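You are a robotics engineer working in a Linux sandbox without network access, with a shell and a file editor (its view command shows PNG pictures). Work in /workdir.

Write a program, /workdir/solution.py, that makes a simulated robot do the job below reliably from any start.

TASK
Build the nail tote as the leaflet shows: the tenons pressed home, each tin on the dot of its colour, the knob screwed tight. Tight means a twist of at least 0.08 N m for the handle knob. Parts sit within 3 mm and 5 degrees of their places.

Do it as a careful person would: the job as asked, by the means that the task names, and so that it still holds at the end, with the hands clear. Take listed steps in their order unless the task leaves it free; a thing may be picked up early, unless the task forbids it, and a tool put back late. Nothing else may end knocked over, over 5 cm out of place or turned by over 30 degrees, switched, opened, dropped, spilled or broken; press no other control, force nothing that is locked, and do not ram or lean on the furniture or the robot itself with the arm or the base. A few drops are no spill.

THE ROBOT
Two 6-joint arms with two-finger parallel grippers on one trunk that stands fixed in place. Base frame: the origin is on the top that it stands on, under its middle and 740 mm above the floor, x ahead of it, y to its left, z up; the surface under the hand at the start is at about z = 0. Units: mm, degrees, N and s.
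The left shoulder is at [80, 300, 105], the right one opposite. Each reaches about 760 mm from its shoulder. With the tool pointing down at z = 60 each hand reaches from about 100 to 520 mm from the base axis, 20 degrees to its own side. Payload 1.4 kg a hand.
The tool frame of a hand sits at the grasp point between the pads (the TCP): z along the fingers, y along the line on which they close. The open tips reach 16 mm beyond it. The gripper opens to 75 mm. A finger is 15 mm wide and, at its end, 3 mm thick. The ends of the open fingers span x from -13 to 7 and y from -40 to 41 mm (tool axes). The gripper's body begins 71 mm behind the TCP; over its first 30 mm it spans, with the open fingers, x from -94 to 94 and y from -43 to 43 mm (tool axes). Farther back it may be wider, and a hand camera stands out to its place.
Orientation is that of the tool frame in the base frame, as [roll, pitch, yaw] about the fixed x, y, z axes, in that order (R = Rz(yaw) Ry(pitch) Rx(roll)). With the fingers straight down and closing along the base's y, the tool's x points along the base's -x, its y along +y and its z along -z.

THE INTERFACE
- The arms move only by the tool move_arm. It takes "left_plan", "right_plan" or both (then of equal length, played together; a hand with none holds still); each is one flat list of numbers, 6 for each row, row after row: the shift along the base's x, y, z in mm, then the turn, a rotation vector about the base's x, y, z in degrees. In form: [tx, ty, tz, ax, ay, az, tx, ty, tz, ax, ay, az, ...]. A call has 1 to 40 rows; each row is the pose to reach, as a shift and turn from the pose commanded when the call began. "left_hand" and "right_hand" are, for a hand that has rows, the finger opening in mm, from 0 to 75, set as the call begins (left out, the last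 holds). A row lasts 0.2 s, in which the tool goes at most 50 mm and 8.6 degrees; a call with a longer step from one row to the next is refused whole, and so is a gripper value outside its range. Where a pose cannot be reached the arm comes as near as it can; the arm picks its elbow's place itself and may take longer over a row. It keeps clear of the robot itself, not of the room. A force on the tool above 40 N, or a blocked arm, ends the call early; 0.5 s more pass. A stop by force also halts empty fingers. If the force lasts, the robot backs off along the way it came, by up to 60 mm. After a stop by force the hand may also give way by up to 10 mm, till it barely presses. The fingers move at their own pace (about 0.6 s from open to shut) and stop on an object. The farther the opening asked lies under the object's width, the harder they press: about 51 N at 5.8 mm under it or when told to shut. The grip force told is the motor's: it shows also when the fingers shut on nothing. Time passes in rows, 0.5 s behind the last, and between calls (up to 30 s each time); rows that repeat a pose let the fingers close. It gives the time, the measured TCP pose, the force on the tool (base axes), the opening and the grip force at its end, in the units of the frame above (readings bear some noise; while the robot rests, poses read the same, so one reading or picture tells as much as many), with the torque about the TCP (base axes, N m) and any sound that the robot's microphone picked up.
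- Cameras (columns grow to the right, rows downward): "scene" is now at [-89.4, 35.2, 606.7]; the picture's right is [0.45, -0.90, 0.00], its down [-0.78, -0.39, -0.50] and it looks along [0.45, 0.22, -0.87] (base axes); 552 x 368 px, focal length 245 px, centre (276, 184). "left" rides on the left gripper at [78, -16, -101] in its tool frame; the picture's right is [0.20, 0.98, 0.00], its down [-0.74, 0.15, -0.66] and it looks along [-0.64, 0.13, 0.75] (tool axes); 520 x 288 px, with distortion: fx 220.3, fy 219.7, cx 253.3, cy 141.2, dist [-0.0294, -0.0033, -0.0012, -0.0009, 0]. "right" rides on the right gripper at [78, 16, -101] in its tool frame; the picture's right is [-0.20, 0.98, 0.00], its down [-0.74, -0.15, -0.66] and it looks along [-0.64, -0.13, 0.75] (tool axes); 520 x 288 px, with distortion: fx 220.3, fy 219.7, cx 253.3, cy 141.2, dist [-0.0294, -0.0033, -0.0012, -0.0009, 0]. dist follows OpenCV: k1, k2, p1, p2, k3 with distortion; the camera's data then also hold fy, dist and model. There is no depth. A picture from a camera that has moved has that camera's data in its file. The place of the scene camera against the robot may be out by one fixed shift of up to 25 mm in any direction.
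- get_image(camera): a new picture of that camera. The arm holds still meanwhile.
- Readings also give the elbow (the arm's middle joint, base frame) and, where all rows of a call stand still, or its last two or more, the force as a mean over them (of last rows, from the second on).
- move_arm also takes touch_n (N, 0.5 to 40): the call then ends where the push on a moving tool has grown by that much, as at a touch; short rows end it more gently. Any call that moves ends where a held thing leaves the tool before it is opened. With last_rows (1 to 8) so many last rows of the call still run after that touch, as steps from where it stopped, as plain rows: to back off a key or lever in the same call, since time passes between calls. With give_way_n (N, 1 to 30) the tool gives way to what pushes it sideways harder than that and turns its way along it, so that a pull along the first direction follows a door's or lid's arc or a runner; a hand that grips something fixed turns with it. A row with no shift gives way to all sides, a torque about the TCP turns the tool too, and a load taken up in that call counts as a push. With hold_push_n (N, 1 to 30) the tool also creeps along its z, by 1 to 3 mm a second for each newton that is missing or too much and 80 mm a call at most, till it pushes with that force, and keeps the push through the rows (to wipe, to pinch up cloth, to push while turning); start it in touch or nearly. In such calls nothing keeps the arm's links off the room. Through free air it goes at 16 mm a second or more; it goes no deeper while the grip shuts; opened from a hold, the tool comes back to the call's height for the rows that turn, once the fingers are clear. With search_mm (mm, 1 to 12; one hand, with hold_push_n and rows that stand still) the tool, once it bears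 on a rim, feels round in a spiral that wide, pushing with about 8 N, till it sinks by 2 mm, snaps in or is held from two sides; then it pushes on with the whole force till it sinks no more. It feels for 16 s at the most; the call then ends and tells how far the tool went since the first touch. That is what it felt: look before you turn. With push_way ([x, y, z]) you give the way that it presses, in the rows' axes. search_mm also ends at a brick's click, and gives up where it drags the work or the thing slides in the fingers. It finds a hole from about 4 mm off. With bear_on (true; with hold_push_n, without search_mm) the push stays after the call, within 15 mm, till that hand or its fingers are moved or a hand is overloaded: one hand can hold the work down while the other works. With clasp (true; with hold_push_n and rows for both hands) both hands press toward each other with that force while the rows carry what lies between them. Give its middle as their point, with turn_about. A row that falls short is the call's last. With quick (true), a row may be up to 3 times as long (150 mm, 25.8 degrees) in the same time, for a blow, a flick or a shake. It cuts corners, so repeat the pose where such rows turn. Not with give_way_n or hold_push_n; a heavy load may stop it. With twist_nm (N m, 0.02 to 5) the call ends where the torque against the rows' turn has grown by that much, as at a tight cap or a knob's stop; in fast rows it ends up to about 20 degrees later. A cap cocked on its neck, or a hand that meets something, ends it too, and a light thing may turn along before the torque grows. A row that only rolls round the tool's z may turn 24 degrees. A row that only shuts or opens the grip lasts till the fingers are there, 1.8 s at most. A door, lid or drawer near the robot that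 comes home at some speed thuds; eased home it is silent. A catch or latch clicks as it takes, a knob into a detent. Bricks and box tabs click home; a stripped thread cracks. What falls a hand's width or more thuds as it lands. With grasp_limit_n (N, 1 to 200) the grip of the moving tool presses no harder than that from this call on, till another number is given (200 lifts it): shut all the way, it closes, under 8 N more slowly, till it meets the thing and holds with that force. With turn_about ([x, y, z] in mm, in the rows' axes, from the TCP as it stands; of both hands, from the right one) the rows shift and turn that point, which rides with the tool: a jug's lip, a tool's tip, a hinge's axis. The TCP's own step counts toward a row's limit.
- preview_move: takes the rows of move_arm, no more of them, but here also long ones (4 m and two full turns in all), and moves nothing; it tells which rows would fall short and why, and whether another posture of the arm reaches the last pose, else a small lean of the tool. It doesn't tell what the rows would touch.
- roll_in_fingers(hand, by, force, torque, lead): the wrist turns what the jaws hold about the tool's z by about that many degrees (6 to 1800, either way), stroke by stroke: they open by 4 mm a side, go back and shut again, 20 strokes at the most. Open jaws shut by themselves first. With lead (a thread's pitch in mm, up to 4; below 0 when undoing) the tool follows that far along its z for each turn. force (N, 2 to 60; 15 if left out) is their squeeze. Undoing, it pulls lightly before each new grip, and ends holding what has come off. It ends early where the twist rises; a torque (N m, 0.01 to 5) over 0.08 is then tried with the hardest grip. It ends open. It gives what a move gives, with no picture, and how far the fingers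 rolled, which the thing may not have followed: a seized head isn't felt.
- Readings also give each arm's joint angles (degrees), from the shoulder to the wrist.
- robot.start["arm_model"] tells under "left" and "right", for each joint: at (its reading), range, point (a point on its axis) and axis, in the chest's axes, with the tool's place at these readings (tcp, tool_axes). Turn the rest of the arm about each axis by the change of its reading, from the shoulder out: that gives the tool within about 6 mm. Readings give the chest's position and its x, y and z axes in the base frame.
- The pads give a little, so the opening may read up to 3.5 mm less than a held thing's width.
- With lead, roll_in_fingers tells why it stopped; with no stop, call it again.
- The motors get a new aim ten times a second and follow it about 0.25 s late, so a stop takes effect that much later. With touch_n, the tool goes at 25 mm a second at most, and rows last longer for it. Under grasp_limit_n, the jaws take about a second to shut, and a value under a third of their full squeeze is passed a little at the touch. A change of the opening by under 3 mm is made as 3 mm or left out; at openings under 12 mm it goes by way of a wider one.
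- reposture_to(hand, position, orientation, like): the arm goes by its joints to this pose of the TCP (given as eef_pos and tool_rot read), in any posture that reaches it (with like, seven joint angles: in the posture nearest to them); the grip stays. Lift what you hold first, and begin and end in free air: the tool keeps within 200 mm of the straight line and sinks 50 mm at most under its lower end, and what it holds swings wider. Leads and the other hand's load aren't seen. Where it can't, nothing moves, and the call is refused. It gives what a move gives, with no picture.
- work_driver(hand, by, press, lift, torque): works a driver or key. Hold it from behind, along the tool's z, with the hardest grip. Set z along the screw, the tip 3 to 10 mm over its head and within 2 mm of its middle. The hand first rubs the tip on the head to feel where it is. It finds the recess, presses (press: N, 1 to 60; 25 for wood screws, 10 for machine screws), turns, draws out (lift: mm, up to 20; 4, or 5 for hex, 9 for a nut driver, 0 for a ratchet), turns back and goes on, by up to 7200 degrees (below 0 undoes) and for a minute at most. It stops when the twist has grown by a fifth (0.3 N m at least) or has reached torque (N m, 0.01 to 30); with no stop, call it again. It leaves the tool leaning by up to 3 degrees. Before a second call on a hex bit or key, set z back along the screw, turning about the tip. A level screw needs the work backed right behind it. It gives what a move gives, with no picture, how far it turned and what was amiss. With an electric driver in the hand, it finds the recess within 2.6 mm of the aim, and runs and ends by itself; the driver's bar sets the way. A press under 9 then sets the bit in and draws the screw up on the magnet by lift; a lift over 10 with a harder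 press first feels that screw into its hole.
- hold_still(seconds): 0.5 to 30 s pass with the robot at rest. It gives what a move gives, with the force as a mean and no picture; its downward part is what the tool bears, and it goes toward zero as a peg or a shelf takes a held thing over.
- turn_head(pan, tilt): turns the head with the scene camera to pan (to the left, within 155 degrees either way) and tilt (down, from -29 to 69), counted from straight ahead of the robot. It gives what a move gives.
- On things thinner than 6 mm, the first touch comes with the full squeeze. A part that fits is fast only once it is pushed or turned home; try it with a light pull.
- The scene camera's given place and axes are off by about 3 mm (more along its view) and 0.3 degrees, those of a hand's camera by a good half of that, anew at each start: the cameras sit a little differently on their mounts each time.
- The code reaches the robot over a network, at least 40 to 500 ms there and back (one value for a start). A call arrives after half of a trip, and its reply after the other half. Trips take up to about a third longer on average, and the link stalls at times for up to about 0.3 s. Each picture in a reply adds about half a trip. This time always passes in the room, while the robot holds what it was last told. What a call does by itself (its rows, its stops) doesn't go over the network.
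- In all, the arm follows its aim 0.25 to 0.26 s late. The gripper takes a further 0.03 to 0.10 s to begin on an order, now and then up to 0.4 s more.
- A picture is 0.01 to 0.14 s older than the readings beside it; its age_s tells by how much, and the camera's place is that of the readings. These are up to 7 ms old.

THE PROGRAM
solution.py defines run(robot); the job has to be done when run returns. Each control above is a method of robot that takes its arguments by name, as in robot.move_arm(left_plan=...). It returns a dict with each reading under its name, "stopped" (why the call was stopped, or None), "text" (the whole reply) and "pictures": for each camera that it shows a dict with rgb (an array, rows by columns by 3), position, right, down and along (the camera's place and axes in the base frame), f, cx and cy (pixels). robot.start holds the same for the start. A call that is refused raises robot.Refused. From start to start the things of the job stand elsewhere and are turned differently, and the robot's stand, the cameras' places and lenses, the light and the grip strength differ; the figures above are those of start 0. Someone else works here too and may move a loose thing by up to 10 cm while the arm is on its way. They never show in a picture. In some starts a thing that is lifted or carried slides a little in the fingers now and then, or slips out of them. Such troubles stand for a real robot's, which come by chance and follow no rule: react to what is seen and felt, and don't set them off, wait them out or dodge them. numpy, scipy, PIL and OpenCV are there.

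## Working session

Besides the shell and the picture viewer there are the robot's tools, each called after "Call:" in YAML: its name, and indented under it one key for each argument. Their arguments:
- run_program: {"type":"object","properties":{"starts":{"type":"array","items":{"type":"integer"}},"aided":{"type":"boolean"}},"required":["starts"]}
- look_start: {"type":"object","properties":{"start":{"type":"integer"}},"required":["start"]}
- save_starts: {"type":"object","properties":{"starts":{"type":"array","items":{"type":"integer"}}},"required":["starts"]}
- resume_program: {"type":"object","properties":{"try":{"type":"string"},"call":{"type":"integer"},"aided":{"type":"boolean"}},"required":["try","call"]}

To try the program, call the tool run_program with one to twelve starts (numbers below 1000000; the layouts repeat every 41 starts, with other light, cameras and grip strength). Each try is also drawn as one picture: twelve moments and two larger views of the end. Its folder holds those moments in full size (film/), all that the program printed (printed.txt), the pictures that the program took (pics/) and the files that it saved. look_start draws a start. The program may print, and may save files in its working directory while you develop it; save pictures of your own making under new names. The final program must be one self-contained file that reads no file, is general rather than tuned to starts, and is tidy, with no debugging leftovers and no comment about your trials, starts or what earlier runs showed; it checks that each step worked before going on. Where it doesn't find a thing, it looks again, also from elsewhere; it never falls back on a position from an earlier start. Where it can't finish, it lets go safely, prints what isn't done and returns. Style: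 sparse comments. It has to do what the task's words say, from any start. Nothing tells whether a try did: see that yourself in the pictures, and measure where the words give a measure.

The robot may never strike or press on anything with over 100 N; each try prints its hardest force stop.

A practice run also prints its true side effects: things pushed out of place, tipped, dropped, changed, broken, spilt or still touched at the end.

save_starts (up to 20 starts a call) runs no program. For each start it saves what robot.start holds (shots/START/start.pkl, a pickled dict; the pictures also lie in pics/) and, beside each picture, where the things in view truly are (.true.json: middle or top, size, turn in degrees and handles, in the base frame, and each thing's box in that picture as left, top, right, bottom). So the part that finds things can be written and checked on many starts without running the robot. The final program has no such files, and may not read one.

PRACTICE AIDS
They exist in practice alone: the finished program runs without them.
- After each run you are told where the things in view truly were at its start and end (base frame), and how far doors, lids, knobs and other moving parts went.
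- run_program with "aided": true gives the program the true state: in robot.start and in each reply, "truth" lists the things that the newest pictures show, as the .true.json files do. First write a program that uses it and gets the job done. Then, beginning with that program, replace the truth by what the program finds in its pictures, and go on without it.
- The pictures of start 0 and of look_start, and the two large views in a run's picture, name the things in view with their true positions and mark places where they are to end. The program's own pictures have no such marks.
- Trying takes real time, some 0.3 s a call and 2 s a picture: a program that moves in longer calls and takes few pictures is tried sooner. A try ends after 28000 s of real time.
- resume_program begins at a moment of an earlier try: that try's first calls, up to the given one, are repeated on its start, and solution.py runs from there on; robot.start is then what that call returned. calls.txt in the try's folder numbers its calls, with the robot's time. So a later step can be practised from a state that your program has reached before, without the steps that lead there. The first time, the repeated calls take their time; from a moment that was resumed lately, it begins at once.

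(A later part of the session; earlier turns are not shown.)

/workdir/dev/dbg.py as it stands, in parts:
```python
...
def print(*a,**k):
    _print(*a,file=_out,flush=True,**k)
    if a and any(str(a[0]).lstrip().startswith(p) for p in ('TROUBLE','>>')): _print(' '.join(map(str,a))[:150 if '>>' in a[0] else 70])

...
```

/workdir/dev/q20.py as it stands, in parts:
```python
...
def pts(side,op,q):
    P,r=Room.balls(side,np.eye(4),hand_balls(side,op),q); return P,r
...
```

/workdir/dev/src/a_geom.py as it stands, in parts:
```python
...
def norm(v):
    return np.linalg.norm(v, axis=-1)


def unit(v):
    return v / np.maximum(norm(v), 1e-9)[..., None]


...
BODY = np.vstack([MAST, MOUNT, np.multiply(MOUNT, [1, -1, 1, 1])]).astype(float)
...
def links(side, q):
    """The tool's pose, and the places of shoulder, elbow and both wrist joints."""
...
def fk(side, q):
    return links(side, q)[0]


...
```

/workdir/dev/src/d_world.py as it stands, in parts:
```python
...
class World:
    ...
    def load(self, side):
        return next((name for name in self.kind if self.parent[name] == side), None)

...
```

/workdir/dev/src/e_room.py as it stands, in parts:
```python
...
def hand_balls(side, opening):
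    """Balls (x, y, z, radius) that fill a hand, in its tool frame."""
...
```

```bash
cd /workdir/dev; cat src/j_handle.py src/k_run.py; cat dbg.py ex19.py lib.py
```

```text
# ---------------------------------------------------------------- the handle

ROD_TIP, STUD_TIP, ROD_HALFWAY, ROD_HOME = 103.0, 113.0, -84.0, 1.0
ROLL_FROM, ROLL_TO = -15, 105
LEANS = pose(Rx(np.arange(-36, 37, 12)))


def rod_grasps(*places):
    """Fingers across the rod, at places given as (x, yaw), the best first."""
    return [Grasp(down(yaw, tilt), [x, 0, 0] - down(yaw, tilt) @ [-1.5, 0, 6], 16, (8, 8), 28, 2 * k + abs(tilt) / 15)
            for k, (x, yaw) in enumerate(places) for tilt in (0, 10, 20, 30, -10)]


class Handle(Job):
    def rod_at(self, plan, tip, roll=0.0):
        """The tool pose that holds the rod level with the end of its shaft at this point of the tote."""
        return self.tool_for("rod", pose(Rx(roll), tip) @ shift(-ROD_TIP, 0, 0) @ plan.turn_to)

    def rod_tip(self):
        return apply(self.in_tote("rod"), [ROD_TIP, 0, 0])

    def feed_rod(self, plan, x, pace=8):
        self.rig.line(plan.side, self.rod_at(plan, [x, 0, ROD_Z]), pace)
        self.world.doubt("floor", [2, 0.7, 0, 0, 0, 0.3])
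        self.world.unsettle("rod", 0.7)
        self.look_both(plan.side)
        return self.rod_tip()[0]

    def wriggle_rod(self, plan, face):
        """Leans the rod's end lightly on the rim of the hole, and circles and rolls it until it slips in."""
        rig, side, aim = self.rig, plan.side, np.array([face + 4, 0, ROD_Z])
        tip, push = apply(self.world.value["rod"], [ROD_TIP, 0, 0]), 1.5 * self.world.where("floor")[:3, 0]
        rig.settle(side, self.rod_at(plan, aim - [7, 0, 0]), 0.8, tip, (1, 0.25, 1, 0.4, 0.4, 0.4), 3)
        log = [self.rod_tip() - [face, 0, ROD_Z]]  #D
        shares = (0.25, 0.5, 0.75, 1)
        rig.guide(side, [self.rod_at(plan, aim - [7 * (1 - t), 0, 0]) for t in shares], np.outer(shares, push), tip)
        for turns in np.arange(1, 31).reshape(3, 10) / 10:
            log.append(self.rod_tip() - [face, 0, ROD_Z])  #D
            if self.rod_tip()[0] > face + 5.5:
                break
            poses = [self.rod_at(plan, aim + Rx(360 * t)[1] * 1.7 * t, 9 * np.sin(2 * np.pi * t)) for t in turns]
            rig.guide(side, poses, [push] * 10, tip)
        print("  wriggle", *log, self.rod_tip() - [face, 0, ROD_Z])  #D

    def thread_rod(self, plan, face, stop):
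        """Feeds the held rod through the hole that opens at x = face, until its middle is at stop."""
        side = plan.side
        self.feed_rod(plan, self.rod_tip()[0])
        self.feed_rod(plan, face - 20)
        self.watch(OTHER[side], apply(self.world.where("floor"), [[face - k, 0, ROD_Z] for k in (15, 30, 60)]),
                   30 * SIGN[side], 40, 170, [self.rod_at(plan, [face + 16, 0, ROD_Z])])
        self.look_both(side)
        for attempt in range(9):
            for depth in (-14, -4)[attempt % 3 > 0:]:
                self.feed_rod(plan, face + depth)
            self.wriggle_rod(plan, face)
            if self.rod_tip()[0] > face + 3.5 and self.feed_rod(plan, face + 13, 4) > face + 8:
                break
        else:
            raise Trouble("the rod does not go through its hole")
        ends = [self.rod_at(plan, [x, 0, ROD_Z]) for x in np.linspace(face + 16, stop + ROD_TIP, 3)]
        self.watch(OTHER[side], apply(self.world.where("floor"), [[stop + STUD_TIP, 0, ROD_Z]]), 30 * SIGN[side], 40, 170, ends)
        for spare in (5, 7, 9):
            self.feed_rod(plan, stop + ROD_TIP, 10)
            print("  rod", offset(self.in_tote("rod")))  #D
            if self.in_tote("rod")[0, 3] > stop - spare:
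                return
        raise Trouble("the rod sticks in its hole")

    def plan_rod(self, places, x, lift):
        goal = self.world.where("floor") @ shift(x, 0, ROD_Z)
        return self.plan("rod", rod_grasps(*places), LEANS, goal, LEANS, (lift, 0), ("left",))

    def in_line(self, name):
        """Whether the rod or the knob is at the handle's line."""
        x, y, z = self.rod_tip() if name == "rod" else self.in_tote(name)[:3, 3]
        return abs(x) < END_X + 45 and np.hypot(y, z - ROD_Z) < 15

    def start_rod(self):
        """Feeds the rod through the first end, as far as the hand can follow it."""
        world = self.world

        def planner():
            return self.plan_rod([(-36, 180), (-25, 180)], ROD_HALFWAY, 40)

        if world.parent["rod"] not in SIGN:
            self.make_handy("rod", planner)
        plan = planner()
        if not self.in_line("rod"):
            self.pick("rod", plan, 40)
            self.go(plan.side, self.rod_at(plan, [-END_X - 36, 0, ROD_Z]))
        self.thread_rod(plan, -END_X - 6, ROD_HALFWAY)
        self.leave_rod()

    def leave_rod(self):
        x = self.in_tote("rod")[0, 3]
        if x < -15:
            self.world.put("rod", pose(Ry(2), [x, 0, ROD_Z]), [2, 1, 1, 0, 2.5, 2], "floor")
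        else:
            self.world.put("rod", shift(ROD_HOME, 0, ROD_Z - 0.4), [1.5, 0.3, 0.2, 0, 0.1, 0.1], "floor")
        self.release("left")

    def fit_rod(self):
        if not self.in_line("rod") or self.world.load("left") and self.plans["left"].grasp.G[0, 3] < 0:
            self.start_rod()
        plan = self.plan_rod([(30, 0), (30, 180), (15, 0)], ROD_HOME, 0)
        self.take("rod", plan)
        self.thread_rod(plan, END_X - 6, ROD_HOME + 2)
        self.leave_rod()

    def knob_face(self):
        """The middle of the knob's flat face, in the right tool's frame."""
        held = self.world.load("right") == "knob"
        return (self.world.value["knob"] if held else inv(self.plans["right"].grasp.G))[:3, 3]

    def knob_at(self, gap, roll):
        """The right tool's pose with the knob's flat face this far from the rod's shoulder."""
        middle = pose(Ry(-90) @ Rz(roll + 180), [self.rod_tip()[0] + gap, 0, ROD_Z - 0.3])
        return self.world.where("floor") @ middle @ shift(*-self.knob_face())

    def knob_gap(self):
        return self.in_tote("knob")[0, 3] - self.rod_tip()[0]

    def plan_knob(self):
        here = self.world.where("knob")
        return self.plan("knob", round_grasps("knob", (0,)), TURNS, here, TURNS, (60, 60), ("right",))

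    def hold_rod(self):
        """The left hand keeps the rod from turning."""
        world = self.world
        grasps = rod_grasps((-62, 0), (-48, 180))
        self.take("rod", self.plan("rod", grasps, LEANS[2:5], world.where("rod"), STILL, (0, 0), ("left",)))

    def fit_knob(self):
        if self.world.parent["knob"] != "floor":
            self.start_knob()
        self.tighten_knob()

    def start_knob(self):
        """Sets the knob on the stud and turns it until a light pull no longer parts the two."""
        world, rig = self.world, self.rig
        if not world.parent["knob"]:
            self.make_handy("knob", self.plan_knob)
        if not self.in_line("knob"):
            self.pick("knob", self.plan_knob(), 60)
            self.look("right")
            self.go("right", self.knob_at(40, ROLL_TO))
            for roll in (ROLL_TO, 45, ROLL_FROM):
                rig.line("right", self.knob_at(40, roll), 35)
                self.look("right")
        rig.line("right", self.knob_at(20, ROLL_FROM), 10)
        if not world.load("left"):
            self.watch("left", apply(world.where("floor"), [[x, 0, ROD_Z] for x in (112, 124)]), -75, 40, 150)
            self.look_both("left")
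        self.hold_rod()
        axis = world.where("floor")[:3, 0]
        rig.press("left", 3 * axis)
        self.look("left")
        hold = world.where("left")
        for attempt in range(6):
            self.turn_knob_on(min(1.5 * attempt, 5), -(4 + attempt % 2) * axis)
            seated, gap = world.where("right"), self.knob_gap()
            rig.line("left", shift(*-9 * axis) @ hold, 3)
            a = self.knob_gap()  #D
            rig.line("right", shift(*6 * axis) @ seated, 3)
            caught = self.knob_gap() < gap + 8
            print("  knob", round(gap, 1), round(a, 1), round(self.knob_gap(), 1), rig.miss("left", hold)[:3], rig.miss("right", seated)[:3])  #D
            rig.line("right", seated if caught else self.knob_at(30, ROLL_FROM), 30)
            rig.line("left", hold, 3)
            if caught:
                return world.put("knob", pose(Ry(90), [END_X + 10, 0, ROD_Z]), [0.3, 0.3, 2, 0, 0, 0], "floor")
            rig.press("left", 3 * axis)
        raise Trouble("the knob does not catch its thread")

    def turn_knob_on(self, radius, push):
        """One stroke with the knob pushed onto the stud, circling by radius to find it."""
        rig = self.rig
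        for gap in (20, 13):
            rig.line("right", self.knob_at(gap, ROLL_FROM), 6)
            self.look("right")
            face = self.knob_face()
            rig.settle("right", self.knob_at(gap, ROLL_FROM), 0.7, face, (1, 0.25, 1, 0.4, 0.05, 0.4), 4)
        rig.guide("right", [self.knob_at(gap, ROLL_FROM) for gap in (12, 11, 10, 9, 8)], np.outer((0, 0, 0.5, 1, 1), push), face)
        for t in np.linspace(0, 1, 31)[1:].reshape(3, 10):
            circling = circle(radius, n=10) * np.sin(np.pi * np.minimum(1.5 * t, 1))[:, None]
            rolls = ROLL_FROM + (ROLL_TO - ROLL_FROM) * t
            rig.guide("right", [self.knob_at(8, roll) @ shift(*xy, 0) for roll, xy in zip(rolls, circling)], [push] * 10, face)

    def stroke(self, roll, opening, **options):
        rig, arm = self.rig, self.rig.arms["right"]
        start = heading((inv(self.knob_at(0, 0)) @ self.world.where("right"))[:, 0])
        path = [rig.reading_for("right", self.knob_at(0, start + (roll - start) * t)) for t in rig.easing(15)]
        return rig.send("right", [arm.aim] * 3 + arm.lead(path), opening, **options)

    def tighten_knob(self):
        """Screws the knob on, stroke by stroke, until it has held against the twist three times running."""
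        world, rig, arm = self.world, self.rig, self.rig.arms["right"]
        axis, tight = world.where("floor")[:3, 0], 0
        self.hold_rod()
        if norm(rig.miss("right", self.knob_at(0, 0), self.knob_face())[:3]) > 20:
            self.go("right", self.knob_at(40, ROLL_FROM), opening=44)
            self.look("right")
            rig.line("right", self.knob_at(0, ROLL_FROM), 8)
        for k in range(40):
            self.stroke(ROLL_FROM, 44)
            if k % 3 == 0:
                world.unsettle("floor", 0.7)
                self.look_both("right")
            rig.settle("right", self.knob_at(0, ROLL_FROM), 1.5, self.knob_face(), (1, 0.5, 1, 0.4, 0.05, 0.4), 2)
            stopped = self.stroke(ROLL_TO, 0, twist_nm=0.2)["stopped"]
            if arm.opening < 20:
                raise Dropped("knob")
            twist = (arm.torque - rig.arms["left"].torque) @ axis / 2
            print("  stroke", k, round(twist, 2), bool(stopped), arm.opening)  #D
            tight = tight + 1 if stopped or twist > 0.13 else 0
            if tight == 3:
                break
        else:
            raise Trouble("the knob does not get tight")
        self.leave_knob()
        self.leave_rod()

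    def leave_knob(self):
        self.rig.relax("right")
        self.rig.grip("right", 44)
        self.rig.line("right", self.world.where("right") @ shift(0, 0, -40), 14)


# ---------------------------------------------------------------- the whole job

class Build(Handle):
    def get_bearings(self):
        """Finds everything, and from several views of it the errors of both arms."""
        world, rig, pictures = self.world, self.rig, self.rig.robot.start["pictures"]
        for side in SIGN:
            world.observe_fingers(rig.view(side, pictures[side], False))
        rig.anchor()
        self.spot(rig.view("scene", pictures["scene"]), ["floor", "racks", *DOTS, "knob"])
        self.find("floor", "racks", *DOTS, "knob")
        self.look_round()

    def look_round(self, sides=tuple(SIGN)):
        """Shows each hand's camera the floor, until it has plainly matched in two views."""
        world = self.world
        for side in sides:
            matched = 0
            for view in VIEWS[side]:
                if matched < 2 and self.watch(side, [world.where("floor")[:3, 3]], *view):
                    picture, kept = self.rig.view(side), (dict(world.value), world.P)
                    if world.observe(picture, list(world.kind)).get("floor", 0) > 0.55:
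                        Survey(world, picture)
                        matched += 1
                    else:
                        world.value, world.P = kept
            self.park(side)
            if not matched:
                raise Trouble(f"the {side} camera does not make out the floor")

    def mislay(self, trouble):
        """Takes note that a thing is not where it was thought to be."""
        world, name = self.world, trouble.name
        self.missing[name] = world.where(name)
        if isinstance(trouble, Dropped):
            print(">> DROP", name, world.parent[name], "t", self.rig.reply["clock"], offset(world.where(name)))  #D
            world.put(name, shift(0, 0, -500), np.zeros(6))
            gather(self, name, self.missing[name])  #D
            if name not in ("floor", "knob", *DOTS):  #D
                raise SystemError  #D

    def recover(self):
        world, rig = self.world, self.rig
        for side in SIGN:
            if not world.load(side):
                if side == "right" and world.parent.get("knob") == "floor" and rig.arms[side].opening < 50:
                    self.leave_knob()
                elif rig.reply[side + "_grip_force"] > 20 and rig.arms[side].opening > 3:
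                    self.release(side)
                self.park(side)
        self.look("scene")
        for name in list(self.missing):
            self.find(name)
            del self.missing[name]

    def steps(self):
        yield "finding the parts", self.get_bearings
        yield "floor", self.set_floor
        for name in SEATS:
            yield name, functools.partial(self.fit_panel, name)
        for name in DOTS:
            yield name + " tin", functools.partial(self.set_tin, name)
        yield "tins on their dots", self.check_tins
        yield "rod", self.fit_rod
        yield "knob", self.fit_knob

    def attempt(self, step):
        for tried in range(6):
            try:
                if tried:
                    self.recover()
                return step()
            except (Trouble, self.rig.robot.Refused) as trouble:
                print("  TROUBLE", str(trouble)[:70], NPIC[0], [(t.name, t.lineno) for t in traceback.extract_tb(trouble.__traceback__)][1:5])  #D
                if tried == 5:
                    raise
                if isinstance(trouble, Lost):
                    self.mislay(trouble)


VIEWS = {"left": ((-40, 10, 230), (0, 30, 200), (-20, 20, 280), (-60, 30, 200), (10, 10, 240)),
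         "right": ((75, 35, 260), (45, 20, 220), (60, 25, 300), (30, 35, 220), (80, 20, 230))}

# ---- development helpers
import pickle, time
np.set_printoptions(precision=1,suppress=True,linewidth=200)
NPIC=[0]; NERR=[0]; SNAP=[True]; VERB=[False]
def notes(r): return [l for l in r['text'].split('\n') if l and not l.startswith(('left_','right_','chest','head','clock','left joints','right joints'))]
def snap(w,v,names,tag=''):
    k=2; im=cv2.resize(v.rgb,None,fx=k,fy=k,interpolation=cv2.INTER_CUBIC)
    for o in w.outlines(v,names).values():
        for u in v.pixel(o.points): cv2.circle(im,(int((u[0]+.5)*k),int((u[1]+.5)*k)),0,(0,255,255),-1)
    cv2.imwrite('o%03d_%s.jpg'%(NPIC[0],v.camera[0]),(im if v.camera=='scene' else im[::-1,::-1])[...,::-1],[1,90])
_observe=World.observe
def observe(self,view,names,*a,**k):
    NPIC[0]+=1
    pickle.dump((self.__dict__,{n:v for n,v in view.__dict__.items() if n not in ('image','slopes','rgb','free')},cv2.imencode('.png',np.dstack([view.rgb,view.free]))[1],list(names),a),open('s%03d.pkl'%NPIC[0],'wb'))
    r=_observe(self,view,names,*a,**k); print('  see',NPIC[0],view.camera[0],' '.join('%s %.2f'%(n.replace(' ',''),v) for n,v in r.items()))
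    if SNAP[0]: snap(self,view,names)
    return r
World.observe=observe
_take=Rig.take
def take(self,reply):
    if reply.get('stopped') or ('heard' in reply['text'] and 'heard: snap' not in reply['text']) or 'reach' in reply['text'] or 'short' in reply['text']: 
        NERR[0]+=1; print('  !! t=%.0f'%reply['clock'],reply.get('stopped') or '',[n.replace('out of reach, approached as far as the arm can','')[:160] for n in notes(reply)])
        if NERR[0]>40: raise SystemError
    return _take(self,reply)
Rig.take=take
def from_truth(w,truth,sig=1.5):
    for t in truth:
        n=t['name']; c=np.array(t['centre']); s=[sig,sig,.1,.1,.1,sig]
        if n=='tote floor': w.put('floor',pose(Rz(t['yaw']),c+[0,0,7]),s,kind='floor')
        elif n=='long divider':
            w.put('racks',shift(c[0],c[1],0),[sig,sig,.1,.05,.05,.3])
            for m,T in RACKED.items(): w.put(m,T,[1,.7,.3,1.5,.1,.4],'racks',m.split()[0])
        elif n.endswith('tin'): w.put(n.split()[0],pose(p=c-[0,0,29]),s,kind='tin')
        elif n=='handle knob': w.put('knob',pose(p=c-[0,0,11]),s,kind='knob')
def calib(job):
    w=job.world; c=w.where('floor')[:3,3]
    for s,views in (('left',((-40,10,230),(0,30,200))),('right',((75,35,260),(45,20,220)))):
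        for yaw,tilt,d in views:
            job.watch(s,[c],yaw,tilt,d); job.look(s,*w.kind)
        job.park(s)
def begin(robot):
    job=Job(robot); rig,w=job.rig,job.world; from_truth(w,robot.start['truth'])
    for s in SIGN:
        w.observe_fingers(rig.view(s,robot.start['pictures'][s],False)); rig.anchor(s)
    return job,rig,w
import sys,atexit
_out=open('log.txt','w'); _print=print
def print(*a,**k):
    _print(*a,file=_out,flush=True,**k)
    if a and any(str(a[0]).lstrip().startswith(p) for p in ('TROUBLE','>>')): _print(' '.join(map(str,a))[:150 if '>>' in a[0] else 70])

import traceback
def guarded(f):
    def run(robot):
        try: f(robot)
        except Exception as e:
            print(traceback.format_exc()); _print('CRASH',repr(e)[:100],[ (t.name,t.lineno) for t in traceback.extract_tb(e.__traceback__)][-4:])
    return run
import glob
CALLS=[0]
class Counted:
    def __init__(s,r): s.r=r; s.start=r.start; s.Refused=r.Refused
    def __getattr__(s,k):
        f=getattr(s.r,k)
        def g(*a,**kw):
            CALLS[0]+=1; r=f(*a,**kw)
            if k=='get_image' and r.get('truth'):
                TRUTH[0]=r['truth']
                for t in r['truth']:
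                    if t['name'] not in ('tote side','tote end','cross divider'): LAST[t['name']]=t
            return r
        return g
def ck(job,tag):
    print('== CK',tag,'call',CALLS[0],'pic',NPIC[0],'t',job.rig.reply['clock'])
    extra={k:v for k,v in job.__dict__.items() if k not in ('rig','world','view','plans') and not callable(v)}
    extra['plans']={s:dict(p.__dict__,grasp=p.grasp.__dict__) for s,p in job.plans.items()}
    pickle.dump((job.world.__dict__,{s:a.__dict__ for s,a in job.rig.arms.items()},CALLS[0],extra),open('ck_%s.pkl'%tag.replace(' ',''),'wb'))
def restore(robot,run,tag):
    job=Build(Counted(robot)); d,arms,CALLS[0],extra=pickle.load(open(glob.glob('/workdir/runs/%s*/ck_%s.pkl'%(run,tag))[0],'rb'))
    job.world.__dict__.update(d); job.__dict__.update({k:v for k,v in extra.items() if k!='plans'})
    for s,p in extra.get('plans',{}).items():
        g=Grasp.__new__(Grasp); g.__dict__.update(p['grasp']); job.plans[s]=Plan(0); job.plans[s].__dict__.update(p,grasp=g)
    for s in arms: job.rig.arms[s].__dict__.update({k:v for k,v in arms[s].items() if k!='band'})
    return job,job.rig,job.world
_send=Rig.send; _fr=open('fric.pkl','wb')
def send(self,side,aims,*a,**k):
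    arm=self.arms[side]; q0=arm.q.copy(); st=(arm.friction.copy(),arm.bias.copy(),arm.aim); r=_send(self,side,aims,*a,**k)
    pickle.dump((side,q0,np.array(aims),arm.aim,arm.q,st,self.world.load(side),sys._getframe(1).f_code.co_name,sys._getframe(2).f_code.co_name,arm.force),_fr); _fr.flush(); return r
Rig.send=send
_grip=Rig.grip
def grip(self,side,opening,**k):
    r=_grip(self,side,opening,**k); print('  grip',side,opening,r,self.reply[side+'_grip_force']); 
    if VERB[0]: self.view(side)
    return r
Rig.grip=grip

TRUTH=[[]]; LAST={}
def check(job,tag):
    if 'handle knob' in LAST and 'tote end' in [t['name'] for t in TRUTH[0]]:
        w=job.world; k=np.array(LAST['handle knob']['centre']); e=min((np.array(t['centre']) for t in TRUTH[0] if t['name']=='tote end'),key=lambda c:norm(c-k))
        R=w.where('floor')[:3,:3]; est=apply(w.where('knob'),[0,0,11])-apply(w.where('end 1'),[0,0,71])
        print('  check',tag,NPIC[0],(est-(k-e))@R)
def verdict(job):
    job.rig.view('scene'); T=TRUTH[0]; F=[t for t in T if t['name']=='tote floor']
    if not F: return
    c=np.array(F[0]['centre']); R=job.world.where('floor')[:3,:3]; out=[]
    for t in T:
        p=(np.array(t['centre'])-c)@R-[0,0,7]; n=t['name']
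        if n.endswith('tin'): e=p-[*DOTS[n.split()[0]],29]
        elif n=='handle rod': e=p-[0,0,130]
        elif n=='handle knob': e=p-[114,0,130]
        elif n=='long divider': e=p-[0,0,20]
        elif n=='tote side': e=abs(p)-[0,58,20]
        elif n=='tote end': e=abs(p)-[96,0,71]
        elif n=='cross divider': e=abs(p)-[31,0,14]
        else: continue
        out.append('%s %.1f'%(n.split()[0 if n[0] not in 'ht' else 1][:3],norm(e)))
    print('>> verdict',' '.join(out))

def gather(job,name,at):
    rig,w=job.rig,job.world
    for s in SIGN:
        if not w.load(s): job.park(s)
    def shot(cam):
        job.look(cam); pickle.dump((name,at,TRUTH[0]),open('d%03d.pkl'%NPIC[0],'wb'))
    shot('scene')
    key={'cross':'cross divider','end':'tote end','side':'tote side','long':'long divider','rod':'handle rod','knob':'handle knob','floor':'tote floor'}.get(name.split()[0],name+' nail tin')
    c=[t for t in TRUTH[0] if t['name']==key]; p=at[:3,3]*[1,1,0]+[0,0,20]
    if c:
        t=max(c,key=lambda t:t['tilt']*10-norm(t['centre']-p)) if name!='rod' else c[0]; p=np.array(t['centre']); print('>> lies',t['centre'],t['yaw'],t['tilt'])
    for s in SIGN:
        if not w.load(s):
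            for yaw,tilt in ((-30*SIGN[s],10),(-60*SIGN[s],35)):
                job.watch(s,[p],yaw,tilt,230); shot(s)
            job.park(s)
@guarded
def run(robot):
    job=Build(Counted(robot)); w=job.world
    try:
        for tag,step in job.steps():
            ck(job,tag); job.attempt(step)
        job.park('left'); job.park('right'); ck(job,'done'); print('>> DONE',job.rig.reply['clock'])
    finally:
        verdict(job)
import glob,os,pickle,json,time
_d=os.path.dirname(os.path.abspath(__file__))
exec(compile(''.join(open(f).read() for f in sorted(glob.glob(_d+'/src/*.py'))),'all.py','exec'))
np.set_printoptions(precision=2,suppress=True,linewidth=200)
def loadpic(f):
    d=json.load(open(f.replace('.png','.json'))); d['rgb']=cv2.imread(f)[...,::-1].copy(); return View(f.split('_')[-1][:-4],d)
def overlay(w,v,names,k=2,mask=True):
    im=cv2.resize(v.rgb,None,fx=k,fy=k,interpolation=cv2.INTER_CUBIC)
    if mask:
        for c in cv2.findContours(cv2.resize(v.free,None,fx=k,fy=k,interpolation=0),cv2.RETR_LIST,cv2.CHAIN_APPROX_NONE)[0]: cv2.polylines(im,[c],True,(255,0,255))
    for o in w.outlines(v,names).values():
        for u in v.pixel(o.points): cv2.circle(im,(int((u[0]+.5)*k),int((u[1]+.5)*k)),1 if k>2 else 0,(0,255,255),-1)
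    return im if v.camera=='scene' else im[::-1,::-1]
def save(ims,cols=2,out='/tmp/a.png'):
    w=max(i.shape[1] for i in ims); h=max(i.shape[0] for i in ims); M=np.zeros((h*((len(ims)+cols-1)//cols),w*cols,3),np.uint8)
    for k,i in enumerate(ims): M[h*(k//cols):h*(k//cols)+i.shape[0],w*(k%cols):w*(k%cols)+i.shape[1]]=i
    cv2.imwrite(out,M[...,::-1])
def readpose(d,side):
    r,p,y=d[side+'_tool_rot']; return pose(Rz(y)@Ry(p)@Rx(r),d[side+'_eef_pos'])
def from_truth(w,truth,sig=.5):
    cnt={}
    for t in truth:
        n=t['name']; c=np.array(t['centre']); s=[sig,sig,.1,.1,.1,sig]
        def num(k): cnt[k]=cnt.get(k,0)+1; return '%s %d'%(k,cnt[k])
        if n=='tote floor': w.put('floor',pose(Rz(t['yaw']),c+[0,0,7]),s,kind='floor')
        elif n=='long divider': w.put('long',pose(Rz(t['yaw']),c-[0,0,20]),s,kind='long')
        elif n=='tote side': w.put(num('side'),pose(Rz(t['yaw']),c-[0,0,20]),s,kind='side')
        elif n=='cross divider': w.put(num('cross'),pose(Rz(t['yaw']+90),c-[0,0,14]),s,kind='cross')
        elif n=='tote end': w.put(num('end'),pose(Rz(t['yaw']+90),c-[0,0,71]),s,kind='end')
        elif n=='handle rod': w.put('rod',pose(Rz(-90),c),[1,1,1,.1,.5,.5],kind='rod')
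        elif n.endswith('tin'): w.put(n.split()[0],pose(p=c-[0,0,29]),s,kind='tin')
        elif n=='handle knob': w.put('knob',pose(p=c-[0,0,11]),s,kind='knob')

def replay(run,k):
    d,vd,png,names,a=pickle.load(open(glob.glob(f'/workdir/runs/{run}{"" if os.path.isdir("/workdir/runs/"+run) else "*"}/s%03d.pkl'%k)[0],'rb'))
    w=World(); w.__dict__.update(d); im=cv2.imdecode(png,-1); T=vd['read']
    v=View(vd['camera'],dict(rgb=im[...,:3],right=T[:3,0],down=T[:3,1],along=T[:3,2],position=T[:3,3],f=vd['focal'][0],fy=vd['focal'][1],cx=vd['centre'][0]+.5,cy=vd['centre'][1]+.5,dist=vd['lens']))
    v.free=np.ascontiguousarray(im[...,3]); return w,v,names,a
```

```bash
cd /workdir/dev; cat q20.py; cat ex22.py; cat build.sh; cat sub.py; ls ../runs | tail -40
```

```text
from lib import *
import re
S=[]  # side, opening, allowed Q, refused q or None
for side,x,y,yaw,tilt,Q,t in pickle.load(open('../runs/048_start15/prev.pkl','rb')):
    m=re.search(r"fall short: row ([\d, ]+)",t); rows=[int(r)-3 for r in re.findall(r'\d+',m[1])] if m else []
    if not rows: S.append((side,50,Q,None))
    elif rows[0]>0 and "robot's body" in t.split('(')[1]: S.append((side,50,Q[:rows[0]],Q[rows[0]]))
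for side,_,Q,t in pickle.load(open('../runs/044_start0/prev.pkl','rb')):
    m=re.search(r"fall short: row ([\d, ]+)",t); rows=[int(r)-1 for r in re.findall(r'\d+',m[1])] if m else []
    if not rows: S.append((side,75,Q,None))
    elif rows[0]>1 and "robot's body" in t.split('(')[1]: S.append((side,75,Q[:rows[0]],Q[rows[0]]))
def pts(side,op,q):
    P,r=Room.balls(side,np.eye(4),hand_balls(side,op),q); return P,r
if __name__=='__main__':
    print(len(S),sum(s[3] is not None for s in S))
    # clearance field: least distance from each voxel to any allowed ball (mirrored into y>0)
    xs,ys,zs=np.arange(-120,220,4),np.arange(-20,440,4),np.arange(0,260,4)
    from scipy.spatial import cKDTree
    A=[];R=[]
    for side,op,Q,q in S:
        P,r=pts(side,op,Q[::-1][:12:2]); P=P[:,:-8]; r=r[:-8]; A.append(P.reshape(-1,3)); R.append(np.tile(r,len(P)))
    A=np.concatenate(A); R=np.concatenate(R); A[:,1]=abs(A[:,1])
    G=np.stack(np.meshgrid(xs,ys,zs,indexing='ij'),-1); F=np.full(G.shape[:3],99.)
    for r in np.unique(R.round()):
        F=np.minimum(F,cKDTree(A[R.round()==r]).query(G,distance_upper_bound=r+30)[0]-r)
    # blame: for each refusal, the ball that lies deepest in uncarved space
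    blame=[]
    for side,op,Q,q in S:
        if q is not None:
            P,r=pts(side,op,q); P[:,1]=abs(P[:,1]); P=P[:-8]; r=r[:-8]
            D=unit(np.random.default_rng(0).normal(size=(30,3))); U=(P[:,None]+(r[:,None,None]+6)*D).reshape(-1,3)
            I=np.round((U-[xs[0],ys[0],0])/4).astype(int); ok=((I>=0)&(I<F.shape)).all(1)&(U[:,0]<150)&(U[:,0]>-40)&((U[:,2]<170)|(U[:,1]<70))
            if ok.any():
                f=F[tuple(I[ok].T)]; blame.append([*U[ok][f.argmax()],f.max()])
    blame=np.array(blame); ims=[]
    for z in (12,28,44,60,76,92,116,140):
        im=np.clip(F[:,:,z//4]*8,0,200).astype(np.uint8); im=cv2.cvtColor(cv2.resize(im,None,fx=3.4,fy=3.4,interpolation=0),cv2.COLOR_GRAY2RGB)
        px=lambda x,y:(int((y-ys[0]+2)*.85),int((x-xs[0]+2)*.85))
        for b in BODY:
            if abs(b[2]-z)<b[3] and b[1]>=0: cv2.circle(im,px(*b[:2]),int(.85*np.sqrt(b[3]**2-(b[2]-z)**2)),(0,255,0))
        for b in blame[abs(blame[:,2]-z)<10]: cv2.circle(im,px(*b[:2]),2,(255,0,0),-1)
        for x in (0,100):
            for y in (0,100,200,300): cv2.drawMarker(im,px(x,y),(0,160,255),0,7)
        cv2.putText(im,'z=%d'%z,(5,15),0,.5,(255,255,0)); ims.append(im)
    save(ims,4)
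@guarded
def run(robot):
    rig = Rig(robot); out=[]; rig.anchor()
    for s in SIGN: rig.view(s, robot.start['pictures'][s], False)
    for s in SIGN:
        rig.line(s, shift(-100,0,110)@rig.world.where(s), opening=50)
    def rows(side, Ts):
        S = rig.arms[side].command
        return [float(v) for T in Ts for v in np.r_[T[:3, 3] - S[:3, 3], vrot(T[:3, :3] @ S[:3, :3].T)]]
    odd=int(robot.start['truth'][0]['centre'][0])%2
    for side in ('left','right'):
      for x in range(-20,141,20):
        for y in range(60,241,20):
            opts=[]
            for yaw in range(0,360,15):
              for tilt in (0,15,30,45):
                Ts=[pose(down(yaw,tilt),[x,y,z]) for z in np.linspace(170,20,38)]
                Q=ik(side,np.array(Ts))
                if slack(Q).min()>2: opts.append((yaw,tilt,Ts,Q))
            if not opts: continue
            for k in np.random.permutation(len(opts))[:3 if side=='left' else 1]:
                yaw,tilt,Ts,Q=opts[k]
                q=Q[0].copy(); q[0]=np.clip(q[0],-40,40); q[1:4]=[0,100,70]
                try: r=robot.preview_move(**{side+'_plan':rows(side,[fk(side,q),Ts[0]]+Ts)})
                except robot.Refused as e: print('ref',str(e)[:100]); continue
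                out.append((side,x,y,yaw,tilt,Q,r['text']))
    pickle.dump(out,open('prev.pkl','wb')); print('>>',len(out))
#!/bin/bash
# with an argument: development build (keeps the lines marked #D); without: the final file
cd /workdir/dev; if [ -n "$1" ]; then cat src/*.py dbg.py $1 > ../solution.py; else cat src/*.py | sed '/#D$/d' > ../solution.py; fi; python3 -m py_compile ../solution.py && rm -rf ../__pycache__
def sub(f,a,b):
    import glob
    p=glob.glob('/workdir/dev/src/'+f+'*')[0]; s=open(p).read(); assert s.count(a)==1,(f,a,s.count(a)); open(p,'w').write(s.replace(a,b))
def cut(f,a,b,new):
    "replace from the start of a up to (not including) b"
    import glob
    p=glob.glob('/workdir/dev/src/'+f+'*')[0]; s=open(p).read(); assert s.count(a)==1,(f,a,s.count(a)); i=s.index(a); j=s.index(b,i+len(a)) if b else len(s); open(p,'w').write(s[:i]+new+s[j:])
039_start3
040_start0
041_start0
042_start1
042_start10
042_start11
042_start12
042_start2
042_start4
042_start5
042_start6
042_start7
042_start8
043_start0
043_start1
044_start0
044_start1
045_start0
045_start1
046_start0
046_start1
046_start10
046_start2
046_start20
046_start22
046_start4
046_start5
046_start6
046_start7
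047_start11
047_start12
047_start13
047_start14
047_start15
047_start16
047_start17
047_start25
047_start3
047_start8
048_start15
```

```bash
cd /workdir/dev; ls ../runs/044_start0 ../runs/045_start0 ../runs/045_start1; python3 - <<'E'
import pickle
for r in ('045_start0','045_start1'):
    d=pickle.load(open(f'../runs/{r}/prev.pkl','rb')); print(r,len(d),d[0][0],d[0][1],d[0][2].shape,d[0][3][:300])
E
sed -i "s#044_start0#045_start0#" q20.py; python3 q20.py
```

```text
../runs/044_start0:
calls.txt
film
film.png
fric.pkl
log.txt
pics
printed.txt
solution.py

../runs/045_start0:
calls.txt
film
film.png
fric.pkl
log.txt
pics
prev.pkl
printed.txt
solution.py

../runs/045_start1:
calls.txt
film
film.png
fric.pkl
log.txt
pics
prev.pkl
printed.txt
solution.py
045_start0 560 left None (40, 6) left hand would fall short: row 37, 38, 39, 40 (row 37: the arm would meet the robot's body; short by 5.0 mm and 2.0 degrees; no clear posture reaches the last pose from here; it does with the tool turned by [-15.0, 2.0, 0.0] degrees about the base axes)
045_start1 563 left None (40, 6) left hand would fall short: row 40 (row 40: the arm would meet the robot's body; short by 4.0 mm and 1.0 degrees; no clear posture reaches the last pose from here; it does with the tool turned by [10.0, 9.0, 6.0] degrees about the base axes)
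744 432
```

View /tmp/a.png

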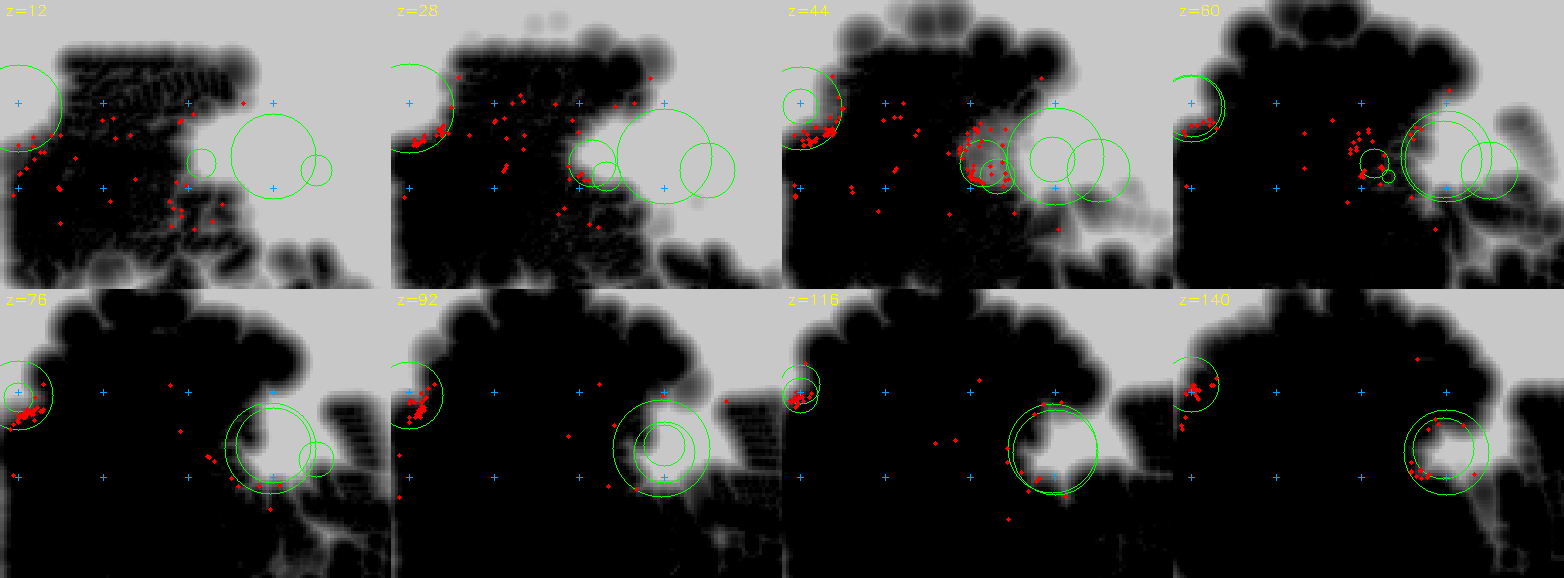

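```bash
cd /workdir/dev; cat > q21.py <<'E'
from q20 import *
def gap(side,op,q,B=BODY):
    P,r=pts(side,op,q); D=norm(P[:,None]-B[:,:3])-B[:,3]-r[:,None]; D=np.r_[D[:-12],D[-10:]] if 0 else D
    i,j=np.unravel_index(D.argmin(),D.shape); return D[i,j],i,j,P[i]
def own(side,op,q):
    P,r=pts(side,op,q); T,(sh,el,wr,kn)=links(side,q); H=P[:-12]; 
    t=np.clip((H-sh)@unit(el-sh),0,264); d=norm(H-sh-t[:,None]*unit(el-sh))-r[:-12]; return d.min(),t[d.argmin()],d.argmin()
rows=[]
for side,op,Q,q in S:
    if q is not None:
        g,i,j,p=gap(side,op,q); rows.append((g,side,op,i,j,p,own(side,op,q),q,fk(side,q)[:3,3]))
rows.sort(key=lambda r:-r[0])
print(np.percentile([r[0] for r in rows],[0,10,25,50,75,90,100]), len(hand_balls('left',50)))
for r in rows[:45]: print('%.0f'%r[0],r[1][0],r[2],r[3],r[4],r[5].round(),'own %.0f %.0f %d'%r[6],r[7].round(),r[8].round())
al=[own(side,op,q)[0] for side,op,Q,_ in S for q in Q[-3:]]; print(np.percentile(al,[0,1,5,20]))
E
python3 q21.py
```

```text
[-46.45 -20.77 -14.12  -8.63  -4.04   0.94  24.85] 124
25 l 50 55 13 [ 14. 208.  66.] own 62 0 113 [129. -36. 150.  54.  99.  38.] [-20. 200.  28.]
22 r 75 123 21 [  62. -297.  222.] own 28 107 123 [ 67. -32. 130.  83.  83. -11.] [  81. -218.  117.]
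21 l 50 113 11 [ 15. 226. 105.] own 59 0 113 [137. -45. 156.  47. 111.  43.] [-20. 180.  24.]
16 l 75 123 12 [106. 289. 207.] own 28 94 123 [ 15. -12. 131.  80.  79. -14.] [145. 254.  85.]
15 l 50 113 11 [ 17. 233. 102.] own 54 0 113 [145. -47. 158.  51. 132.  63.] [ -0. 160.  36.]
14 r 50 22 13 [ 35. 203.  64.] own 280 264 115 [ 85.  32.  82.  43.  50. -56.] [ 20. 180.  69.]
10 r 75 123 21 [  69. -270.  205.] own 29 90 123 [ 25. -25. 134.  79.  90.   4.] [ 136. -261.   91.]
10 l 50 123 11 [ 24. 221. 115.] own 48 0 123 [ 97. -35. 145.  40.  94.   6.] [ 40. 100.  65.]
10 r 75 30 20 [  36. -233.  108.] own 48 0 38 [100. -32. 133.  79.  91.  54.] [   9. -202.  102.]
9 l 50 7 13 [ 45. 188.  53.] own 66 17 123 [109. -38. 142.  63.  98.  33.] [ 20. 180.  69.]
8 r 75 63 21 [  36. -239.  141.] own 50 10 63 [ 76. -36. 138.  83.  50. -96.] [  14. -187.   95.]
7 l 50 123 13 [ 24. 210.  69.] own 65 0 123 [ 98. -45. 157.  23.  96.   6.] [40. 80. 52.]
6 r 50 123 16 [ 61. 117.  61.] own 299 264 115 [ 92.  35.  84.  24.  61. -33.] [-20. 220.  44.]
6 l 50 123 11 [-16. 284. 108.] own 47 0 123 [117. -35. 150.  51.  97.  26.] [ -0. 180.  28.]
6 l 50 33 16 [ 68. 154.  67.] own 71 0 113 [129. -33. 152.  54. 135.  82.] [ 40. 140.  36.]
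6 l 50 123 11 [ 66. 217. 123.] own 47 0 123 [ 68. -36. 144.  43.  94.   7.] [140. 120.  73.]
6 l 50 123 11 [ 42. 225. 132.] own 44 3 123 [117. -24. 139.  50.  85. -18.] [-20. 140.  52.]
5 l 50 123 11 [ 27. 227.  70.] own 57 0 123 [ 67. -48. 158.  45. 108.  33.] [140. 180.  20.]
5 r 50 55 13 [ 86. 186.  66.] own 271 264 115 [ 93.  37.  81.  51. 134.  73.] [120. 160.  36.]
5 l 75 123 11 [ 75. 216. 116.] own 47 0 123 [ 61. -33. 144.  42.  93.   6.] [157. 129.  60.]
5 l 50 123 11 [ -8. 325. 116.] own 48 1 123 [135. -42. 151.  58.  97.  29.] [-20. 220.  36.]
4 l 50 50 17 [ 26.  94. 101.] own 64 0 123 [101. -50. 159.  29. 108.  19.] [ 60. 100.  48.]
4 l 75 6 13 [ 45. 211.  61.] own 64 0 54 [119. -19. 135.  72.  94. -54.] [ 44. 170.  72.]
4 r 75 30 20 [  78. -232.   92.] own 47 0 46 [ 64. -22. 135.  77.  83.  37.] [  61. -195.   85.]
4 l 50 123 12 [ 62. 225. 136.] own 45 6 123 [111. -26. 139.  53.  84. -24.] [ -0. 140.  56.]
4 r 75 63 21 [  72. -234.  141.] own 46 0 55 [ 90. -35. 137.  77.  86. -70.] [  90. -188.   88.]
4 l 50 123 12 [ 52. 305. 201.] own 30 86 123 [101. -43. 132.  77.  89.  -4.] [ 40. 200. 121.]
3 l 50 123 12 [ 24. 241. 139.] own 41 0 123 [ 98. -41. 141.  49.  94.   7.] [ 40. 120.  89.]
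3 l 50 7 13 [ 65. 188.  57.] own 51 28 123 [100. -40. 142.  64.  96.  24.] [ 40. 180.  73.]
3 l 50 123 11 [ 84. 224. 128.] own 44 0 123 [ 77. -22. 139.  48.  87. -12.] [100. 120.  48.]
3 r 75 6 20 [  88. -239.  110.] own 46 0 6 [ 49. -30. 128.  85.  82.  31.] [  83. -202.  128.]
3 l 50 62 16 [ 74. 153.  77.] own 59 0 113 [ 72. -36. 151.  53. 100.  41.] [100. 180.  24.]
3 l 50 123 11 [ 72. 225. 132.] own 43 3 123 [ 90. -24. 139.  50.  86. -15.] [ 60. 120.  52.]
2 l 50 123 11 [ -8. 305. 124.] own 42 3 123 [129. -37. 147.  56.  96.  23.] [-20. 200.  44.]
2 l 50 37 17 [49. 93. 98.] own 48 0 123 [100. -34. 141.  44.  88.  -4.] [ 20. 100.  81.]
2 l 75 63 13 [ 84. 176.  51.] own 79 0 83 [ 82. -42. 158.  42. 117. 102.] [121. 118.  28.]
2 l 50 123 12 [ 58. 296. 201.] own 31 83 123 [ 68. -42. 131.  76.  88.  -7.] [100. 200. 121.]
2 l 75 123 12 [ 37. 308. 194.] own 27 78 123 [141. -33. 135.  75.  90.   2.] [-17. 239.  94.]
2 r 75 6 22 [  94. -202.   55.] own 58 0 58 [ 56. -30. 138.  74.  99. 100.] [ 123. -176.   70.]
2 r 75 38 22 [  87. -185.   44.] own 82 0 62 [ 71. -25. 144.  54.  93.  61.] [  83. -142.   32.]
1 l 75 6 11 [127. 290.  97.] own 46 0 22 [  7. -32. 131.  82.  91. -34.] [156. 316. 112.]
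1 l 50 67 18 [ 22.  61. 148.] own 46 0 123 [ 96. -22. 142.  45.  92.   6.] [ 40. 120.  36.]
1 r 50 1 13 [ 91. 206.  60.] own 267 228 123 [ 81.  36.  72.  44.  78. -21.] [120. 200.  69.]
1 l 75 39 11 [112. 252.  91.] own 47 0 47 [ 45. -24. 137.  75.  85.  28.] [100. 212.  76.]
1 l 50 7 13 [ 98. 200.  41.] own 64 0 112 [ 81. -39. 145.  62.  99.  35.] [ 80. 180.  56.]
[25.82 32.08 39.25 62.91]
```

```bash
cd /workdir/dev; cat > q22.py <<'E'
from q20 import *
from scipy.optimize import minimize
def own(side,op,q):
    P,r=pts(side,op,q); T,(sh,el,wr,kn)=links(side,q); H=P[:-12]
    t=np.clip((H-sh)@unit(el-sh),60,264); d=norm(H-sh-t[:,None]*unit(el-sh))-r[:-12]; return d.min()
for side,op,Q,q in S:
    if q is not None and own(side,op,q)<38: print('ref',round(own(side,op,q)),q[2:].round(),(q[2]+q[3]).round())
for side,op,Q,q in S:
    for p in Q[-1:]:
        if p[2]+p[3]>204 and abs(p[5])<45: print('ok',round(own(side,op,p)),p[2:].round(),(p[2]+p[3]).round())
E
python3 q22.py | sort -k1,1 -k2,2n | awk 'NR<45 || /ref/' | cut -c1-60 | paste - - 
```

```text
ok 26 [138.  74.  86.   5.] 212.0	ok 29 [132.  77.  87. -11.] 208.0
ok 29 [134.  75.  90.   3.] 209.0	ok 30 [129.  83.  83. -12.] 212.0
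ok 30 [130.  80.  79. -14.] 210.0	ok 30 [133.  73.  92. -10.] 206.0
ok 30 [133.  74.  86. -15.] 206.0	ok 30 [134.  78.  93.   7.] 212.0
ok 30 [136.  79.  89.   8.] 215.0	ok 31 [131.  76.  88.  -8.] 207.0
ok 31 [133.  72.  86. -15.] 205.0	ok 31 [133.  79.  90.   4.] 212.0
ok 31 [134.  74.  84. -21.] 208.0	ok 31 [134.  75.  91.   4.] 209.0
ok 32 [131.  77.  89.  -4.] 208.0	ok 32 [132.  72.  88.  -9.] 204.0
ok 32 [133.  73.  90.  -0.] 206.0	ok 32 [134.  72.  90.   1.] 205.0
ok 32 [135.  73.  92.   7.] 208.0	ok 32 [141.  69.  92.  12.] 210.0
ok 33 [130.  76.  88.  -7.] 207.0	ok 33 [133.  73.  90.  -1.] 205.0
ok 33 [134.  74.  84. -23.] 208.0	ok 33 [138.  72.  93.  11.] 210.0
ok 36 [137.  68.  92.   9.] 205.0	ok 37 [142.  66.  94.  15.] 208.0
ok 39 [127.  80.  91. -11.] 207.0	ok 40 [132.  78.  67.  -3.] 210.0
ok 40 [135.  72.  83. -28.] 207.0	ok 40 [136.  72.  83. -29.] 208.0
ok 40 [142.  64.  94.  15.] 206.0	ok 40 [143.  64.  94.  15.] 207.0
ok 42 [135.  71.  83. -29.] 206.0	ok 42 [135.  72.  82. -30.] 207.0
ok 47 [137.  68.  82. -33.] 205.0	ok 49 [140.  68.  91.  19.] 207.0
ok 51 [148.  61.  96.  23.] 210.0	ok 54 [133.  71.  73.   6.] 205.0
ok 58 [141.  65.  96.  24.] 206.0	ok 60 [136.  77.  80.  18.] 213.0
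ok 61 [130.  81.  91. -33.] 212.0	ok 68 [137.  79.  62.  14.] 216.0
ok 68 [150.  59.  97.  29.] 209.0	ok 69 [130.  83.  91.  24.] 213.0
ref 21 [139.  74.  86.   3.] 213.0	ref 26 [134.  73.  91.  -9.] 207.0
ref 26 [135.  79.  93.   6.] 213.0	ref 27 [133.  76.  87. -11.] 209.0
ref 27 [135.  75.  90.   2.] 210.0	ref 28 [130.  83.  83. -11.] 213.0
ref 28 [131.  80.  79. -14.] 210.0	ref 28 [134.  73.  86. -15.] 207.0
ref 29 [132.  75.  88.  -8.] 207.0	ref 29 [134.  71.  86. -15.] 205.0
ref 29 [134.  79.  90.   4.] 212.0	ref 29 [135.  73.  84. -21.] 208.0
ref 29 [135.  74.  91.   4.] 209.0	ref 29 [141.  69.  92.  11.] 210.0
ref 30 [132.  77.  89.  -4.] 208.0	ref 30 [133.  71.  88.  -9.] 204.0
ref 30 [133.  71.  89.  -5.] 204.0	ref 30 [134.  69.  87. -11.] 203.0
ref 30 [134.  72.  90.  -0.] 206.0	ref 30 [134.  72.  90.  -1.] 205.0
ref 30 [135.  71.  90.   1.] 206.0	ref 30 [136.  72.  92.   7.] 208.0
ref 31 [131.  76.  88.  -7.] 207.0	ref 31 [134.  69.  88.  -8.] 203.0
ref 31 [135.  73.  84. -23.] 209.0	ref 31 [139.  71.  93.  11.] 210.0
ref 34 [135.  68.  91.   3.] 203.0	ref 34 [135.  68.  92.   4.] 203.0
ref 35 [138.  67.  92.   9.] 205.0	ref 36 [143.  65.  94.  15.] 208.0
ref 37 [133.  67.  74. -17.] 200.0	ref 37 [133.  67.  94.  -6.] 199.0
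ref 37 [138.  66.  92.   8.] 203.0	ref 38 [136.  71.  83. -28.] 207.0
ref 38 [137.  71.  83. -29.] 208.0	
```

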